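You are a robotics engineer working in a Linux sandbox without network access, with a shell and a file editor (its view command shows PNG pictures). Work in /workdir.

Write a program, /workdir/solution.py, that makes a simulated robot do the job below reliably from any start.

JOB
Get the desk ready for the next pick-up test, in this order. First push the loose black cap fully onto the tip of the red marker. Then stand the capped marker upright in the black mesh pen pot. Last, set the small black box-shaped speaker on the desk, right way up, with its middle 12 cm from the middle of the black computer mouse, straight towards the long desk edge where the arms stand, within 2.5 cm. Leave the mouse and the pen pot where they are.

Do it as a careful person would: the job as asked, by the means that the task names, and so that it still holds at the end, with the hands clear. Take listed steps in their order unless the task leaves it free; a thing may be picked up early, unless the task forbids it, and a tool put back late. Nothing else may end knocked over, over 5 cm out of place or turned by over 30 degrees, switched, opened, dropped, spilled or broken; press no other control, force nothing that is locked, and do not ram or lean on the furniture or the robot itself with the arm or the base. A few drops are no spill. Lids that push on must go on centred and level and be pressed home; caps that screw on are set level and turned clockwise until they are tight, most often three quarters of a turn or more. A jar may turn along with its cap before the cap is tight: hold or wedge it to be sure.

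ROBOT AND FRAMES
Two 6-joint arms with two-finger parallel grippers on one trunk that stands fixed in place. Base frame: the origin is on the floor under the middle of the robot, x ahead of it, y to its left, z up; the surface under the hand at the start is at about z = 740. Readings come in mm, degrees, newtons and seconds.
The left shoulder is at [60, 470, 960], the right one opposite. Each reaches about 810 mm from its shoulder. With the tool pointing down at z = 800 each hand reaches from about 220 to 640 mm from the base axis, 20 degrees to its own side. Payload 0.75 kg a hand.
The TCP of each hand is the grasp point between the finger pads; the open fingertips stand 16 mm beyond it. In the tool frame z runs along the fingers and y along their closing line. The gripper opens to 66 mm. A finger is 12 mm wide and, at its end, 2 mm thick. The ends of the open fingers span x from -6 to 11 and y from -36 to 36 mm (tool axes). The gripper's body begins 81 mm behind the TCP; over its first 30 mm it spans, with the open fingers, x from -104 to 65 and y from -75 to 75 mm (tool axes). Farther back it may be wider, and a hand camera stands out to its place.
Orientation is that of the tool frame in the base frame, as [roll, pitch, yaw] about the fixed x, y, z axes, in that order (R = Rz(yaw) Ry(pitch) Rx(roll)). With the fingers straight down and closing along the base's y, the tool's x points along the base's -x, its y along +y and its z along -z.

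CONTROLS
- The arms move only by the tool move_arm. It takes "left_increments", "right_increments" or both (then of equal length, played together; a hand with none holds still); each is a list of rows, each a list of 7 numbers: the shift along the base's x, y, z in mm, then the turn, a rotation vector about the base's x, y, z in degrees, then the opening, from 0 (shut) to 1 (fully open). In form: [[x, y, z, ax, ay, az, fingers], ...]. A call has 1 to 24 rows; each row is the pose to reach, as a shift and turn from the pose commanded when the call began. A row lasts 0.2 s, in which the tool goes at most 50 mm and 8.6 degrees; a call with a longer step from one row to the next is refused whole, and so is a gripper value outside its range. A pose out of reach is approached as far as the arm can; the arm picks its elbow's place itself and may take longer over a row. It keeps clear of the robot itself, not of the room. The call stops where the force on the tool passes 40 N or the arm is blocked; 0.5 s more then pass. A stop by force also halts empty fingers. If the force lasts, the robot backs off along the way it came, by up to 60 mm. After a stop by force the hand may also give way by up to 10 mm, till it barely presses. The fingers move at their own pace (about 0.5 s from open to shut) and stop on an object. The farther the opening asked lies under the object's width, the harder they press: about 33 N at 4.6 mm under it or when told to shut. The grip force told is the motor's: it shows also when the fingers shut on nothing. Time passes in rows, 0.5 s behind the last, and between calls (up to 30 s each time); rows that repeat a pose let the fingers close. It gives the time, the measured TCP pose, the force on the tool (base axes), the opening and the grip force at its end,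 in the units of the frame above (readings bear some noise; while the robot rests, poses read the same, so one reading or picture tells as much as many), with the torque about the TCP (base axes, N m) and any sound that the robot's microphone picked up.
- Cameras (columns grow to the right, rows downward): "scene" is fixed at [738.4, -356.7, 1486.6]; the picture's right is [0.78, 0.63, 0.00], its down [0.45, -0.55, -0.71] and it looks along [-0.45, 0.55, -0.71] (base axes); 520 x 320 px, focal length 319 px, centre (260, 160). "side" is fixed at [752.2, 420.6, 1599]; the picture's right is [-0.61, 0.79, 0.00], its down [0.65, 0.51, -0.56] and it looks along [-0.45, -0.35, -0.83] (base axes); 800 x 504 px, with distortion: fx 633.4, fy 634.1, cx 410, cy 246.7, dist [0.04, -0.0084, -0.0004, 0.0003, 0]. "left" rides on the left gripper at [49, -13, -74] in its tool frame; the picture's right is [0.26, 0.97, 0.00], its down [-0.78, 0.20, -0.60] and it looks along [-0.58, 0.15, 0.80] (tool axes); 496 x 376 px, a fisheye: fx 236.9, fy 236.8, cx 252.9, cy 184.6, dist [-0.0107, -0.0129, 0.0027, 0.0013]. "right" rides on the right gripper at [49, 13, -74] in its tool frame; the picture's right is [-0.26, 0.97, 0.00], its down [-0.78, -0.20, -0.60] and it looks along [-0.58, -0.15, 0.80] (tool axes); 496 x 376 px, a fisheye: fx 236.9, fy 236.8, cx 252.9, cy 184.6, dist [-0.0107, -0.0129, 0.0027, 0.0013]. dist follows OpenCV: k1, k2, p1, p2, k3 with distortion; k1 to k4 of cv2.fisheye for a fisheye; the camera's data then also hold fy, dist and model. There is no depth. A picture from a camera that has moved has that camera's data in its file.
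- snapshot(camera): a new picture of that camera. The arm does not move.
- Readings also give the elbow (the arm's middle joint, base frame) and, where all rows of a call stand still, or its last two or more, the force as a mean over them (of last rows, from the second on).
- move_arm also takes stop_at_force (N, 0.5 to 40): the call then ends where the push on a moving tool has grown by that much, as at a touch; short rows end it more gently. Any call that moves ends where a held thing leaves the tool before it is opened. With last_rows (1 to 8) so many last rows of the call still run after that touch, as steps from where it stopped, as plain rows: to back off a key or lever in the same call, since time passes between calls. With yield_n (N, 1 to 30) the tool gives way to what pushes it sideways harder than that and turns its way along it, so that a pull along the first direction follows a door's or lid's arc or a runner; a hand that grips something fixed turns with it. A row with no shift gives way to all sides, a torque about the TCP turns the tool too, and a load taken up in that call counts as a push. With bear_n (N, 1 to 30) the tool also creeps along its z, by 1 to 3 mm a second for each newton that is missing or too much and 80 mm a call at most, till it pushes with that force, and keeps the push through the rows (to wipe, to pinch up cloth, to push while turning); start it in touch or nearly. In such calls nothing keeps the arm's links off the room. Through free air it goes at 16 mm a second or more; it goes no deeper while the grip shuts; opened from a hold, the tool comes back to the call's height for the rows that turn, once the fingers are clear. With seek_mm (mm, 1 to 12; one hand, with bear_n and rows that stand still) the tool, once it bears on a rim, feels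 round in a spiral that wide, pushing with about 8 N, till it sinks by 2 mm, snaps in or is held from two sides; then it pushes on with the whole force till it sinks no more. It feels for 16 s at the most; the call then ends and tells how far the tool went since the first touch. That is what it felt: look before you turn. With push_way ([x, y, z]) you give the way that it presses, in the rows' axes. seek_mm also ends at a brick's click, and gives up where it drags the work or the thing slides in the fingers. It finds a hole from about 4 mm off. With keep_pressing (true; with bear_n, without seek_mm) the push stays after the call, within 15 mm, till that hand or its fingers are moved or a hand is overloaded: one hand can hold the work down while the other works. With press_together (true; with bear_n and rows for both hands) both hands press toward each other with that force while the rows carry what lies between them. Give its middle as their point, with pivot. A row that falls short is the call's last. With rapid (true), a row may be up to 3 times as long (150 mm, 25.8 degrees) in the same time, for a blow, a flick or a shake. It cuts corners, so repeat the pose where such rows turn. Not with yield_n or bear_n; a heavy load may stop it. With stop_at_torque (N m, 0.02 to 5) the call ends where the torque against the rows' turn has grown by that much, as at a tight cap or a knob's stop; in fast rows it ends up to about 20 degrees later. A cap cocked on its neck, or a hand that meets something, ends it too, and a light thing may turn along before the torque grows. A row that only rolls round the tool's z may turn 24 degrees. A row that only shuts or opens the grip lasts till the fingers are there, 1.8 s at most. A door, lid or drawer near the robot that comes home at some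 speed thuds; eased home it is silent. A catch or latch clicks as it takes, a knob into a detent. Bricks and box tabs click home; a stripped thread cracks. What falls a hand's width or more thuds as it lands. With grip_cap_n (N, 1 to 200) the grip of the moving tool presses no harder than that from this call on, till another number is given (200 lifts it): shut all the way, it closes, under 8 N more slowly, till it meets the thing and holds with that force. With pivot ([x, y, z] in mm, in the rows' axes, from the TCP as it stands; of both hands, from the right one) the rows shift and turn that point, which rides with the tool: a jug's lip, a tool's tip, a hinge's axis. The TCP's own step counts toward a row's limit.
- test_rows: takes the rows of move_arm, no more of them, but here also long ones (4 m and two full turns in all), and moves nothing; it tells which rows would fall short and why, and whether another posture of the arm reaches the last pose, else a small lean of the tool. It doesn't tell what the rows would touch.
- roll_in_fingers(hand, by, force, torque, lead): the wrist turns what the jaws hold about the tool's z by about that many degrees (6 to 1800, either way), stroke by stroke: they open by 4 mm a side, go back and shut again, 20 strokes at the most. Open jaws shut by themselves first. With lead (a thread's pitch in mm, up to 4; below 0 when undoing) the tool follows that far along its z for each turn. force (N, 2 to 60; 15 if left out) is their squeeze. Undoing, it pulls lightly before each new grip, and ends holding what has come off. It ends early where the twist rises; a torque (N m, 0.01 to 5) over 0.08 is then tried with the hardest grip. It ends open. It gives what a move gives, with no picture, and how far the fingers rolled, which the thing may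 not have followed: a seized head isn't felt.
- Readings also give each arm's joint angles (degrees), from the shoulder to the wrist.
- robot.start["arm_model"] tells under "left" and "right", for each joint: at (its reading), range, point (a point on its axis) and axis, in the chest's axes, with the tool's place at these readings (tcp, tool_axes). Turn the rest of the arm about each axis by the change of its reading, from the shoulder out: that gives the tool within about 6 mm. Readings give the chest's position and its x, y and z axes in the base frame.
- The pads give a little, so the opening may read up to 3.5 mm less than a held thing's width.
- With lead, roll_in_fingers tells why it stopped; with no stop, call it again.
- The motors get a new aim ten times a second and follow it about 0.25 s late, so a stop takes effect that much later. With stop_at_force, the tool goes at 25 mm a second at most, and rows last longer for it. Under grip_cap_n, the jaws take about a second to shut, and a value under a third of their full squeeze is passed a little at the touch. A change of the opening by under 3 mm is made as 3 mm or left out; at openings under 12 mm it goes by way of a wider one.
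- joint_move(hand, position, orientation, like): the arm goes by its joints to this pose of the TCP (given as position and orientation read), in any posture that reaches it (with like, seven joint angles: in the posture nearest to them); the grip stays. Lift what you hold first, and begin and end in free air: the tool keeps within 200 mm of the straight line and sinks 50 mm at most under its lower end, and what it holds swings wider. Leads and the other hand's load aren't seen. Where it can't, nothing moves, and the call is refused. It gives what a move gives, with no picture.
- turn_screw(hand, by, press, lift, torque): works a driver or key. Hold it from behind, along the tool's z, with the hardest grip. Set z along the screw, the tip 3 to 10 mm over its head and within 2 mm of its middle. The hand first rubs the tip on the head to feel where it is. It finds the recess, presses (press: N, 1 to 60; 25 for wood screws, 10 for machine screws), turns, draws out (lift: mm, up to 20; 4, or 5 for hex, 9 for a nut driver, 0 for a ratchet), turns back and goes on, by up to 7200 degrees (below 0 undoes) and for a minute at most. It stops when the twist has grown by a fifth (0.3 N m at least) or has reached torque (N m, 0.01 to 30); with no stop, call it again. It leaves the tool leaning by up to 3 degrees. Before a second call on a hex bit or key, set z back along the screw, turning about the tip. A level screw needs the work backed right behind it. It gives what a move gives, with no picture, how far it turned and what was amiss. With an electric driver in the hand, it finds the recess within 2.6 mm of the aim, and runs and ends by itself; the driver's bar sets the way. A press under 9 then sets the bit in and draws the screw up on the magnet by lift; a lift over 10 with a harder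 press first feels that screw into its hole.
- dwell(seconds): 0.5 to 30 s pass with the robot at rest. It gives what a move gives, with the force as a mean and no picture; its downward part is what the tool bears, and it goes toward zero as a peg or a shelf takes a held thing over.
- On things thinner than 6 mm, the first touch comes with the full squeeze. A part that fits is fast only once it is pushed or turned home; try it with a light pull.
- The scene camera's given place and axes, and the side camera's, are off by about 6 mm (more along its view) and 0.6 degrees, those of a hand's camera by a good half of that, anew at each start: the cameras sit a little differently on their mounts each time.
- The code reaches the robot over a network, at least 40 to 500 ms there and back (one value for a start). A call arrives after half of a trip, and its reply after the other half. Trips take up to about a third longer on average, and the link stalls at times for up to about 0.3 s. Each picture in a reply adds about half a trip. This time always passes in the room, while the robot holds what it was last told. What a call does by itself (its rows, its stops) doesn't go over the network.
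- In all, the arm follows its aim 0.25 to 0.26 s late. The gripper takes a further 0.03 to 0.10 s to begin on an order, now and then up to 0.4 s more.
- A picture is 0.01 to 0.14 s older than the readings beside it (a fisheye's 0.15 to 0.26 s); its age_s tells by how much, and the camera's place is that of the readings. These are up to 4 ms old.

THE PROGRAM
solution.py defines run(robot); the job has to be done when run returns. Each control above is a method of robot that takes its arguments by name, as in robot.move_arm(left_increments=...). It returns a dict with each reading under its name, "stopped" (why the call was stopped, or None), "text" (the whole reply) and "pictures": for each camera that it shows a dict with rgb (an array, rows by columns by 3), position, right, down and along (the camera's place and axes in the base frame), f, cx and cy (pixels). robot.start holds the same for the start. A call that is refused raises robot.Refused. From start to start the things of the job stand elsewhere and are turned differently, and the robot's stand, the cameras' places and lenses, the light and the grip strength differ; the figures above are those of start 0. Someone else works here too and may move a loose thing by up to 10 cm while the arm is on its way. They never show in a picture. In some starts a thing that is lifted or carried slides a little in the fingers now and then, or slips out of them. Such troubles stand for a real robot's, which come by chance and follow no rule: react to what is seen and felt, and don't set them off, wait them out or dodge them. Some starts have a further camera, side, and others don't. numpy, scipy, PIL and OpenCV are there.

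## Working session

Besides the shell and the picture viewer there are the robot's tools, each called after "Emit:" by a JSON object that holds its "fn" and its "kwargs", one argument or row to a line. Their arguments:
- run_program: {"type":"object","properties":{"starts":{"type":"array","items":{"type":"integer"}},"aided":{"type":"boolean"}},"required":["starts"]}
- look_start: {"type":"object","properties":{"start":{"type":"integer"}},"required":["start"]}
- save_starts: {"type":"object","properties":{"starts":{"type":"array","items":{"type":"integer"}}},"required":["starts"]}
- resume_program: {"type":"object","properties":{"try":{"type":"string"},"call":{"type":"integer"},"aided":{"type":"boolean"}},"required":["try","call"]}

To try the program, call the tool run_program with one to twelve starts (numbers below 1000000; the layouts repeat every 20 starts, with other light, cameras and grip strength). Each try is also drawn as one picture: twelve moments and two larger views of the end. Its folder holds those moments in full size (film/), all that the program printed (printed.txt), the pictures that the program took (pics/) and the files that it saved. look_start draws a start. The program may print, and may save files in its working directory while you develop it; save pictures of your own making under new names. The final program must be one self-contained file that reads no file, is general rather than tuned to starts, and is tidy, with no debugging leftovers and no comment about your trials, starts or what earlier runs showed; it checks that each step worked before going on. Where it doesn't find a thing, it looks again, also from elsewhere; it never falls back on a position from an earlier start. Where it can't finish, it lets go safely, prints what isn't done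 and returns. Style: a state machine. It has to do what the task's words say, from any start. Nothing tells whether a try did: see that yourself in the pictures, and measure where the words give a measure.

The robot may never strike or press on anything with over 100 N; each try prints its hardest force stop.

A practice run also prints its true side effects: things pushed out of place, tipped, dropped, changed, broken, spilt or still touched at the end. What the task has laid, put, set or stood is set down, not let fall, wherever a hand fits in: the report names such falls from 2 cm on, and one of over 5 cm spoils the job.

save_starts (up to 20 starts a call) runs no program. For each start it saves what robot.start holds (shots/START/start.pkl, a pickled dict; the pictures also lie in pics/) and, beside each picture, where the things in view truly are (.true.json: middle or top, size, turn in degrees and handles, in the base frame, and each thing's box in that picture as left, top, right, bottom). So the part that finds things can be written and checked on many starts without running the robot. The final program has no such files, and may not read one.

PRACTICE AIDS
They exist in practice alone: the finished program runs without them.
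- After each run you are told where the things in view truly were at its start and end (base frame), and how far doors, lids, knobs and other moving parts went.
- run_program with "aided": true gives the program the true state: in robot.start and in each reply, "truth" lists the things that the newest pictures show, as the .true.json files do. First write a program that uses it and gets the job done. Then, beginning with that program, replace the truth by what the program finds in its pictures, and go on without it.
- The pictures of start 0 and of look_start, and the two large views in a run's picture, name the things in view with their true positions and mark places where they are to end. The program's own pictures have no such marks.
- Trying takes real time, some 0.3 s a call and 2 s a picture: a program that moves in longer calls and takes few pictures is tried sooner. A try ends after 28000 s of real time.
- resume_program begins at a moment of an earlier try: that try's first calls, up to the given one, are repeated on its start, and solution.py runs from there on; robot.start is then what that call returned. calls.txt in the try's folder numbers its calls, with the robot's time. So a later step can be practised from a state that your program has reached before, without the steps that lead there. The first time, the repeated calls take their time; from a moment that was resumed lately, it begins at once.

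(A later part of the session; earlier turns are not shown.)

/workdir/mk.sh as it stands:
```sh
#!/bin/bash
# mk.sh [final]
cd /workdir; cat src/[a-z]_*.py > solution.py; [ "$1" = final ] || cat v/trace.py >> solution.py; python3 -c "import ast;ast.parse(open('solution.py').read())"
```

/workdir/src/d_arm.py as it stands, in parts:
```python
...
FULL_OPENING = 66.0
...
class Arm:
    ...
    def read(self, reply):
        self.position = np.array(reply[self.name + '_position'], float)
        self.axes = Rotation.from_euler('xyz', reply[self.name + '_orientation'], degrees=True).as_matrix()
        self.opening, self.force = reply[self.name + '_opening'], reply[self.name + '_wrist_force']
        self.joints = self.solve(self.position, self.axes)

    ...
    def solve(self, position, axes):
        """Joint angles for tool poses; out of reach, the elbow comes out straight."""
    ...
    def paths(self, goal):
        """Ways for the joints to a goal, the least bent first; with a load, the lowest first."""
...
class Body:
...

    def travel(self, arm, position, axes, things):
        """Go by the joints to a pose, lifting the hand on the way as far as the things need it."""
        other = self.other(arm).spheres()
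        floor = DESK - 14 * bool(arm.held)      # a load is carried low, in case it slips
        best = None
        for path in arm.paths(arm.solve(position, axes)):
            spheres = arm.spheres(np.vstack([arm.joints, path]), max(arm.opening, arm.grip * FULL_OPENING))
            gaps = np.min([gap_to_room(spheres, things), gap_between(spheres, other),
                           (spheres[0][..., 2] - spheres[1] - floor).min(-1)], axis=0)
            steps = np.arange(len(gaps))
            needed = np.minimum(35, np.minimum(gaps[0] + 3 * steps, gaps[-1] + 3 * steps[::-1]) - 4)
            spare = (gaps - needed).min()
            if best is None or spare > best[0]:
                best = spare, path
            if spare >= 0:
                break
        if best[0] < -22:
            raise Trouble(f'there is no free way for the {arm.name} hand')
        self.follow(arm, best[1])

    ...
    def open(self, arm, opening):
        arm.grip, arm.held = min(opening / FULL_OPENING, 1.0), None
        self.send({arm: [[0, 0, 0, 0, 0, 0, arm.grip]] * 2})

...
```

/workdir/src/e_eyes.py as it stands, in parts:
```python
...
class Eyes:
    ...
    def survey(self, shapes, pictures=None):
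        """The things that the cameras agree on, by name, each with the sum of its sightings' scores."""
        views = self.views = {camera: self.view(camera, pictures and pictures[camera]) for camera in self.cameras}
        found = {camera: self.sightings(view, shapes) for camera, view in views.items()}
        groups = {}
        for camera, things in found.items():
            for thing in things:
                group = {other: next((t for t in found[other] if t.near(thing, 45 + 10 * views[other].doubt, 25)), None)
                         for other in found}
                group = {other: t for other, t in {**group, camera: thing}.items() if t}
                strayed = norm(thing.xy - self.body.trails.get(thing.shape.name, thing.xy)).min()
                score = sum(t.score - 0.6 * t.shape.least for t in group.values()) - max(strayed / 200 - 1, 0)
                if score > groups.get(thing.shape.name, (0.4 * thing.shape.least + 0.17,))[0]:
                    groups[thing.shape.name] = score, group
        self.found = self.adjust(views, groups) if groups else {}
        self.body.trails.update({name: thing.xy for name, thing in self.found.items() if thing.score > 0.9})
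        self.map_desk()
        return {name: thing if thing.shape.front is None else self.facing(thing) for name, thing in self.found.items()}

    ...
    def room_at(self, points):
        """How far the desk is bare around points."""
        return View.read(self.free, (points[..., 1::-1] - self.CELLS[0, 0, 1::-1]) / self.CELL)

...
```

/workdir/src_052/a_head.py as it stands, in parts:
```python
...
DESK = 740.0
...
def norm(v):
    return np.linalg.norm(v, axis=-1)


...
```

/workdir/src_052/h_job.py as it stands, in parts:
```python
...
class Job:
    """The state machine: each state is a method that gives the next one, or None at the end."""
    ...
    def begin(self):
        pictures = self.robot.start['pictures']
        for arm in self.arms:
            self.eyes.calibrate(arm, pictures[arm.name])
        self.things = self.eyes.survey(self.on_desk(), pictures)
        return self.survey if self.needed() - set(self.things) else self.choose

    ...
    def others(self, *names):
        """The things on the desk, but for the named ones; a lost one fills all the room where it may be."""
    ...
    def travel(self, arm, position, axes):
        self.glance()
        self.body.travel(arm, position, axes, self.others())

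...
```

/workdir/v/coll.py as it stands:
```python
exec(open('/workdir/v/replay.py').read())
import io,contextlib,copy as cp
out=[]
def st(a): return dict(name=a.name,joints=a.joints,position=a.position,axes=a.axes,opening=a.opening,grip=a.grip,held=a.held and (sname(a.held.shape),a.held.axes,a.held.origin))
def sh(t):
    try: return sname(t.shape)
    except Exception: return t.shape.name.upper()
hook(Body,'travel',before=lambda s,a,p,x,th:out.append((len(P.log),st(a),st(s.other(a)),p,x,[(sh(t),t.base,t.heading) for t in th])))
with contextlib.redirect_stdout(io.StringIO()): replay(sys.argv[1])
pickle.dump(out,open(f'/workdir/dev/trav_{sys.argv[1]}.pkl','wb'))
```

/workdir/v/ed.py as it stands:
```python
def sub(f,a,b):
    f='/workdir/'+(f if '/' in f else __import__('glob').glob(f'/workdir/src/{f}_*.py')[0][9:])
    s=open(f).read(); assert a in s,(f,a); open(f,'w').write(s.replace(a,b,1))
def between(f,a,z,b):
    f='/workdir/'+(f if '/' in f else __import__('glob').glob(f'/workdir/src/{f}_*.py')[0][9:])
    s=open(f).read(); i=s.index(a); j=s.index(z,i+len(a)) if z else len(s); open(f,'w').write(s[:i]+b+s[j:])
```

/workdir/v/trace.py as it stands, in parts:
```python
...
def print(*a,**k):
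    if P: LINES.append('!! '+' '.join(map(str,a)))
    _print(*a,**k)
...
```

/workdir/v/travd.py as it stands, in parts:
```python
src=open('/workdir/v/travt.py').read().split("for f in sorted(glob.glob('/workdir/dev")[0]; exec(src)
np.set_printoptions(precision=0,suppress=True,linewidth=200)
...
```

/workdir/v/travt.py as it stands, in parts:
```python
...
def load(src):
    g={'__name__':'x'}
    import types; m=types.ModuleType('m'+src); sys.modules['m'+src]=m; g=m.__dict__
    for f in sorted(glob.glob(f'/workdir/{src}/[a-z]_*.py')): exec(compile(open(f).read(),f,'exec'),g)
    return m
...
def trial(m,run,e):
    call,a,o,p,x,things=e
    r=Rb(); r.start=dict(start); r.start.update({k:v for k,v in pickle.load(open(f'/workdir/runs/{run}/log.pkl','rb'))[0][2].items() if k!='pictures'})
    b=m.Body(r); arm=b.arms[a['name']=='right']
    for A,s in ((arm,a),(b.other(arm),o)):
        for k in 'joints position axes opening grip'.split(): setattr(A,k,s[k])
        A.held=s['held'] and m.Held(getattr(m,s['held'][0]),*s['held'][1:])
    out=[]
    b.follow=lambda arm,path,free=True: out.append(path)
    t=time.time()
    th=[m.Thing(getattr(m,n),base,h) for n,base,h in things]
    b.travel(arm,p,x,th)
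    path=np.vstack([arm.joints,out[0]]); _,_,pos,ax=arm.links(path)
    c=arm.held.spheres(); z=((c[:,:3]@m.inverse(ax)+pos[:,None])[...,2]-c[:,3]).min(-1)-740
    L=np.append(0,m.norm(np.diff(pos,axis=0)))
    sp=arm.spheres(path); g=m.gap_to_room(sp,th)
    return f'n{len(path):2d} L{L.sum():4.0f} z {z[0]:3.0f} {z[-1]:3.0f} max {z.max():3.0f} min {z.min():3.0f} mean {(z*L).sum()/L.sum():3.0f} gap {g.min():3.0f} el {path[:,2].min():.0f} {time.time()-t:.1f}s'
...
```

```bash
cd /workdir; python3 - <<'EOF'
import json,glob,collections,numpy as np
D=collections.defaultdict(list)
for f in glob.glob('shots/*/pics/*scene*.true.json')+glob.glob('shots/*/pics/*side*.true.json'):
    j=json.load(open(f)); j=j if isinstance(j,list) else j.get('things',j)
    for t in j: D[t['name']].append((t.get('centre') or t.get('top'))+list(t.get('size') or [0,0,0]))
for k,v in D.items():
    v=np.array(v,float); print(k,len(v),v.min(0)[:3],v.max(0)[:3],v.mean(0)[3:].round())
EOF
awk 'length>120{print FILENAME": "FNR}' src/*.py
```

```text
red marker 40 [413. -50. 746.] [463.  50. 746.] [ 12.  12. 126.]
pen pot 40 [267.  29. 789.] [452. 299. 789.] [80. 80. 98.]
small speaker 40 [451. -69. 750.] [674. 214. 750.] [46. 35. 20.]
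desk 40 [ 595. -400.  740.] [ 645. -300.  740.] [2360.  890.]
computer mouse 40 [ 423. -205.  760.] [679.  41. 760.] [ 62. 106.  39.]
red marker cap 40 [500. -70. 765.] [550.  30. 765.] [13. 13. 50.]
main mouse button 28 [ 449. -189.  763.] [667. -30. 763.] [0. 0. 0.]
scroll wheel 26 [ 454. -201.  761.] [672. -42. 761.] [0. 0. 0.]
menu mouse button 26 [ 453. -214.  762.] [671. -55. 762.] [0. 0. 0.]
mouse mat 28 [520. 270. 742.] [570. 370. 742.] [230. 190.   3.]
small usb plug 12 [ 592. -412.  772.] [ 592. -312.  772.] [11. 11. 77.]
usb cable 12 [ 665. -285.  747.] [ 665. -185.  747.] [0. 0. 0.]
board usb socket 2 [ 591. -349.  772.] [ 591. -349.  772.] [0. 0. 0.]
round power plug 2 [ 645. -434.  774.] [ 645. -434.  774.] [ 9.  9. 36.]
board power socket 2 [ 645. -450.  774.] [ 645. -450.  774.] [0. 0. 0.]
green circuit board 2 [ 626. -493.  769.] [ 626. -493.  769.] [ 99. 112.  27.]
second board lead 2 [ 629. -574.  812.] [ 629. -574.  812.] [0. 0. 0.]
```

View /workdir/start0/pics/000_side.png

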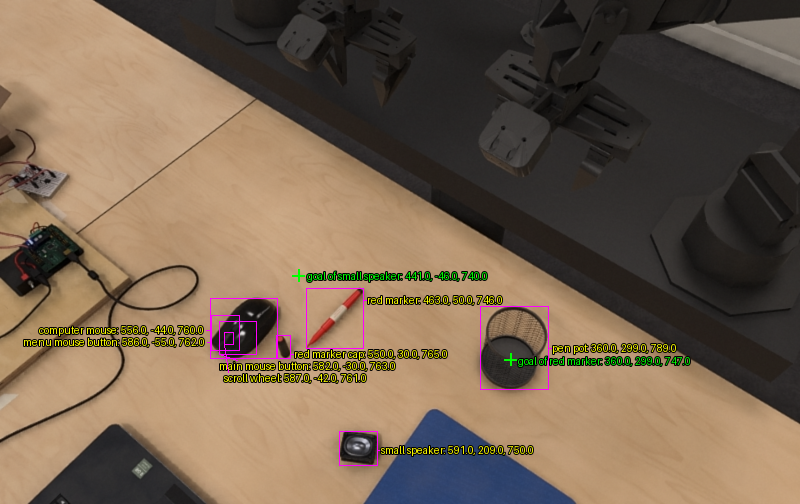

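```bash
cd /workdir; cat > /tmp/e4.py <<'EOF'
exec(open('/workdir/v/ed.py').read())
between('d',"    def travel(self, arm, position, axes, things):","            gaps = np.min([gap_to_room",'''    def travel(self, arm, position, axes, things, room_at):
        """Go by the joints to a pose, clear of the things; over bare desk a load is kept low, in case it slips."""
        other = self.other(arm).spheres()
        best = None
        for path in arm.paths(arm.solve(position, axes)):
            spheres = arm.spheres(np.vstack([arm.joints, path]), max(arm.opening, arm.grip * FULL_OPENING))
            floor = DESK - bool(arm.held) * np.clip(room_at(spheres[0]) - 10, 0, 14)
''')
sub('h',"self.body.travel(arm, position, axes, self.others())","self.body.travel(arm, position, axes, self.others(), self.eyes.room_at)")
sub('v/travt.py',"b.travel(arm,p,x,th)","b.travel(arm,p,x,th,*([lambda q:50+0*q[...,0]] if m is new else []))")
sub('v/coll.py',"lambda s,a,p,x,th:","lambda s,a,p,x,th,*r:")
EOF
python3 /tmp/e4.py; python3 v/travt.py | head -5; awk 'length>120{print FILENAME": "FNR}' src/*.py; sed -n '/def travel(self, arm, position, axes, things, room_at)/,/self.follow/p' src/d_arm.py; ls dev/e9.py; head -30 dev/e9.py
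```

```text
132 33 MARK | n20 L 380 z  23  24 max  98 min  23 mean  64 gap  22 el 81 0.0s | n14 L 247 z  23  24 max  31 min  23 mean  29 gap  22 el 81 0.0s
132 69 CAP | n10 L 149 z  19 161 max 161 min  19 mean  89 gap  47 el 51 0.0s | n10 L 149 z  19 161 max 161 min  19 mean  89 gap  47 el 51 0.0s
132 75 MARK | n27 L 413 z  23 146 max 202 min  23 mean 109 gap  45 el 98 0.0s | n19 L 181 z  23 146 max 146 min  23 mean  84 gap  43 el 108 0.0s
132 139 CAPP | n28 L 553 z 171 127 max 249 min 127 mean 189 gap  22 el 51 0.0s | n20 L 381 z 171 127 max 171 min 124 mean 144 gap  22 el 62 0.0s
132 209 SPEA | n23 L 306 z  23  27 max  76 min  23 mean  55 gap  44 el 54 0.0s | n19 L 203 z  23  27 max  27 min  23 mean  24 gap  39 el 54 0.0s
    def travel(self, arm, position, axes, things, room_at):
        """Go by the joints to a pose, clear of the things; over bare desk a load is kept low, in case it slips."""
        other = self.other(arm).spheres()
        best = None
        for path in arm.paths(arm.solve(position, axes)):
            spheres = arm.spheres(np.vstack([arm.joints, path]), max(arm.opening, arm.grip * FULL_OPENING))
            floor = DESK - bool(arm.held) * np.clip(room_at(spheres[0]) - 10, 0, 14)
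            gaps = np.min([gap_to_room(spheres, things), gap_between(spheres, other),
                           (spheres[0][..., 2] - spheres[1] - floor).min(-1)], axis=0)
            steps = np.arange(len(gaps))
            needed = np.minimum(35, np.minimum(gaps[0] + 3 * steps, gaps[-1] + 3 * steps[::-1]) - 4)
            spare = (gaps - needed).min()
            if best is None or spare > best[0]:
                best = spare, path
            if spare >= 0:
                break
        if best[0] < -22:
            raise Trouble(f'there is no free way for the {arm.name} hand')
        self.follow(arm, best[1])
dev/e9.py
def show(b):
    for n in('red marker','red marker cap'):
        if n in b.T: t=b.T[n]; print('   ',n[-3:],t['centre'],t['yaw'],t['tilt'],end='')
    print('  dist %.1f'%np.linalg.norm(np.array(b.T['red marker']['centre'])-b.T['red marker cap']['centre']))
def extra(r): return {k:v for k,v in r.items() if k in('heard','stopped')}
def run(robot):
    st=pickle.load(open('/workdir/shots/3/start.pkl','rb')); r=robot.dwell(seconds=0.5); robot.start={**st,**r}
    b=Bot(robot); C,M=b.arm['left'],b.arm['right']; C.grip=M.grip=0
    K=np.array([170,170,300,80,100,60.]); out=[]
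    def tau(A,r):
        J=A.jac(A.q); J[:3]*=57.3/1000
        return J.T@np.r_[r[A.name+'_wrist_force'],r[A.name+'_ft_torque']]
    try:
        a=unit([.77,.44,.46]); b.snap('right'); show(b)
        m=np.array([np.cos(np.radians(20)),0,np.sin(np.radians(20))]); P=M.p+M.R@(np.array([0,0,11])+55*m)
        q0={A:A.q.copy() for A in(C,M)}; t0={A:tau(A,r) for A in(C,M)}
        qa=C.ik(C.p-a*30,C.R,C.q)
        for k,F in enumerate([0,3,6,9,12,15,18,21,24,27,22,17,12,7,2,0]):
            args={}
            for A,sg in((C,-1),(M,1)):
                J=A.jac(A.q); J[:3]*=57.3/1000; f=sg*F*a
                t=J.T@np.r_[f,np.cross(P-A.p,f)/1000]
                q=(q0[A] if A is M else q0[A]+(qa-q0[A])*min(1,(k+1)/4))+np.degrees(t/K); p,R=A.fk(q)
                w=np.r_[p-A.cmd[0],logv(R@A.cmd[1].T)]
                args[A.name+'_increments']=[[*map(float,w*i/4),0] for i in(1,2,3,4,4,4)]; A.cmd=(p,R); A.qc=q
            r=b.take(robot.move_arm(**args)); print(F,extra(r),'F %.1f %.1f'%(C.force@a,M.force@a))
            for A in(C,M):
                out.append((A.name,A.qc-A.q,tau(A,r)))
                print('   ',A.name[0],'dq',A.q-q0[A],'lag',A.qc-A.q,'tau',tau(A,r))
            if k%3==0 or r.get('heard'): b.snap('right'); show(b)
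```

```bash
cd /workdir; cat > v/init20.py <<'EOF'
import sys,glob,pickle,json,time
for f in sorted(glob.glob('/workdir/src/[a-z]_*.py')): exec(compile(open(f).read(),f,'exec'))
TN={'marker':'red marker','cap':'red marker cap','mouse':'computer mouse','speaker':'small speaker','pot':'pen pot'}
class Rb: Refused=KeyError
for s in range(20):
    r=Rb(); r.start=pickle.load(open(f'/workdir/shots/{s}/start.pkl','rb'))
    T={}
    for f in glob.glob(f'/workdir/shots/{s}/pics/*.true.json'):
        j=json.load(open(f)); j=j if isinstance(j,list) else j.get('things',j)
        T.update({t['name']:t for t in j})
    t=time.time(); J=Job(r); st=J.begin()
    print(s,st.__name__,f'{time.time()-t:.1f}s',' '.join(f"{n[:3]} {th.score:.2f} e{norm(th.xy-T[TN[n]]['centre'][:2]):.0f}" for n,th in J.things.items()))
EOF
python3 v/init20.py; ./mk.sh; cp -r src src_053
```

```text
0 choose 5.4s mou 1.09 e4 pot 1.18 e3 spe 1.48 e5 mar 1.29 e4 cap 0.63 e5
1 choose 5.8s mou 1.61 e6 pot 1.06 e5 spe 1.44 e4 mar 1.66 e6 cap 1.50 e5
2 choose 5.7s mou 1.53 e4 pot 1.19 e4 spe 1.55 e4 mar 1.50 e5 cap 0.92 e5
3 choose 5.9s mou 1.21 e4 pot 1.27 e5 spe 1.30 e4 mar 0.92 e6 cap 1.07 e4
4 choose 5.0s mou 1.07 e4 pot 1.31 e4 spe 1.42 e6 mar 1.52 e5 cap 0.76 e5
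5 choose 5.3s mou 1.25 e4 pot 1.30 e3 spe 1.52 e3 mar 1.43 e4 cap 0.92 e3
6 choose 6.0s mou 1.20 e8 pot 0.91 e6 spe 1.86 e7 mar 1.83 e8 cap 1.17 e8
7 choose 5.3s mou 1.67 e3 pot 0.90 e2 spe 1.45 e2 mar 1.81 e3 cap 1.32 e2
8 choose 5.0s mou 1.47 e2 pot 1.06 e3 spe 1.25 e2 mar 0.99 e2 cap 0.96 e2
9 choose 4.8s mou 0.92 e2 pot 1.01 e2 spe 0.84 e3 mar 1.62 e4 cap 1.01 e4
10 choose 5.0s mou 1.73 e3 pot 1.01 e2 spe 1.85 e3 mar 1.98 e2 cap 1.23 e3
11 choose 5.9s mou 1.74 e8 pot 1.30 e5 spe 1.69 e7 mar 2.02 e8 cap 1.42 e8
12 choose 5.7s mou 1.17 e2 pot 1.09 e3 spe 0.94 e3 mar 1.55 e4 cap 1.09 e4
13 choose 5.4s mou 1.22 e2 pot 0.95 e4 spe 1.24 e3 mar 1.39 e4 cap 1.15 e3
14 choose 5.6s mou 1.87 e5 pot 1.39 e3 spe 1.99 e4 mar 1.83 e4 cap 0.76 e5
15 choose 5.7s mou 1.90 e4 pot 1.38 e4 spe 1.74 e4 mar 1.42 e4 cap 1.29 e4
16 choose 5.4s mou 1.40 e5 pot 1.20 e6 spe 1.49 e6 mar 0.95 e6 cap 1.27 e5
17 choose 5.3s mou 1.02 e8 pot 1.09 e4 spe 1.44 e6 mar 1.46 e6 cap 0.84 e7
18 choose 5.6s mou 1.48 e4 pot 1.27 e3 spe 1.42 e3 mar 1.58 e4 cap 0.66 e3
19 choose 5.5s mou 1.39 e1 pot 1.22 e2 spe 1.17 e1 mar 1.37 e1 cap 1.01 e1
```

```bash
cd /workdir; sed -i 's/for name, thing in self.found.items() if thing.score > 0.9})/for name, thing in self.found.items() if thing.score > 0.6})/' src/e_eyes.py; ./mk.sh; rm -rf src_053; cp -r src src_053
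```

```text
(no output)
```

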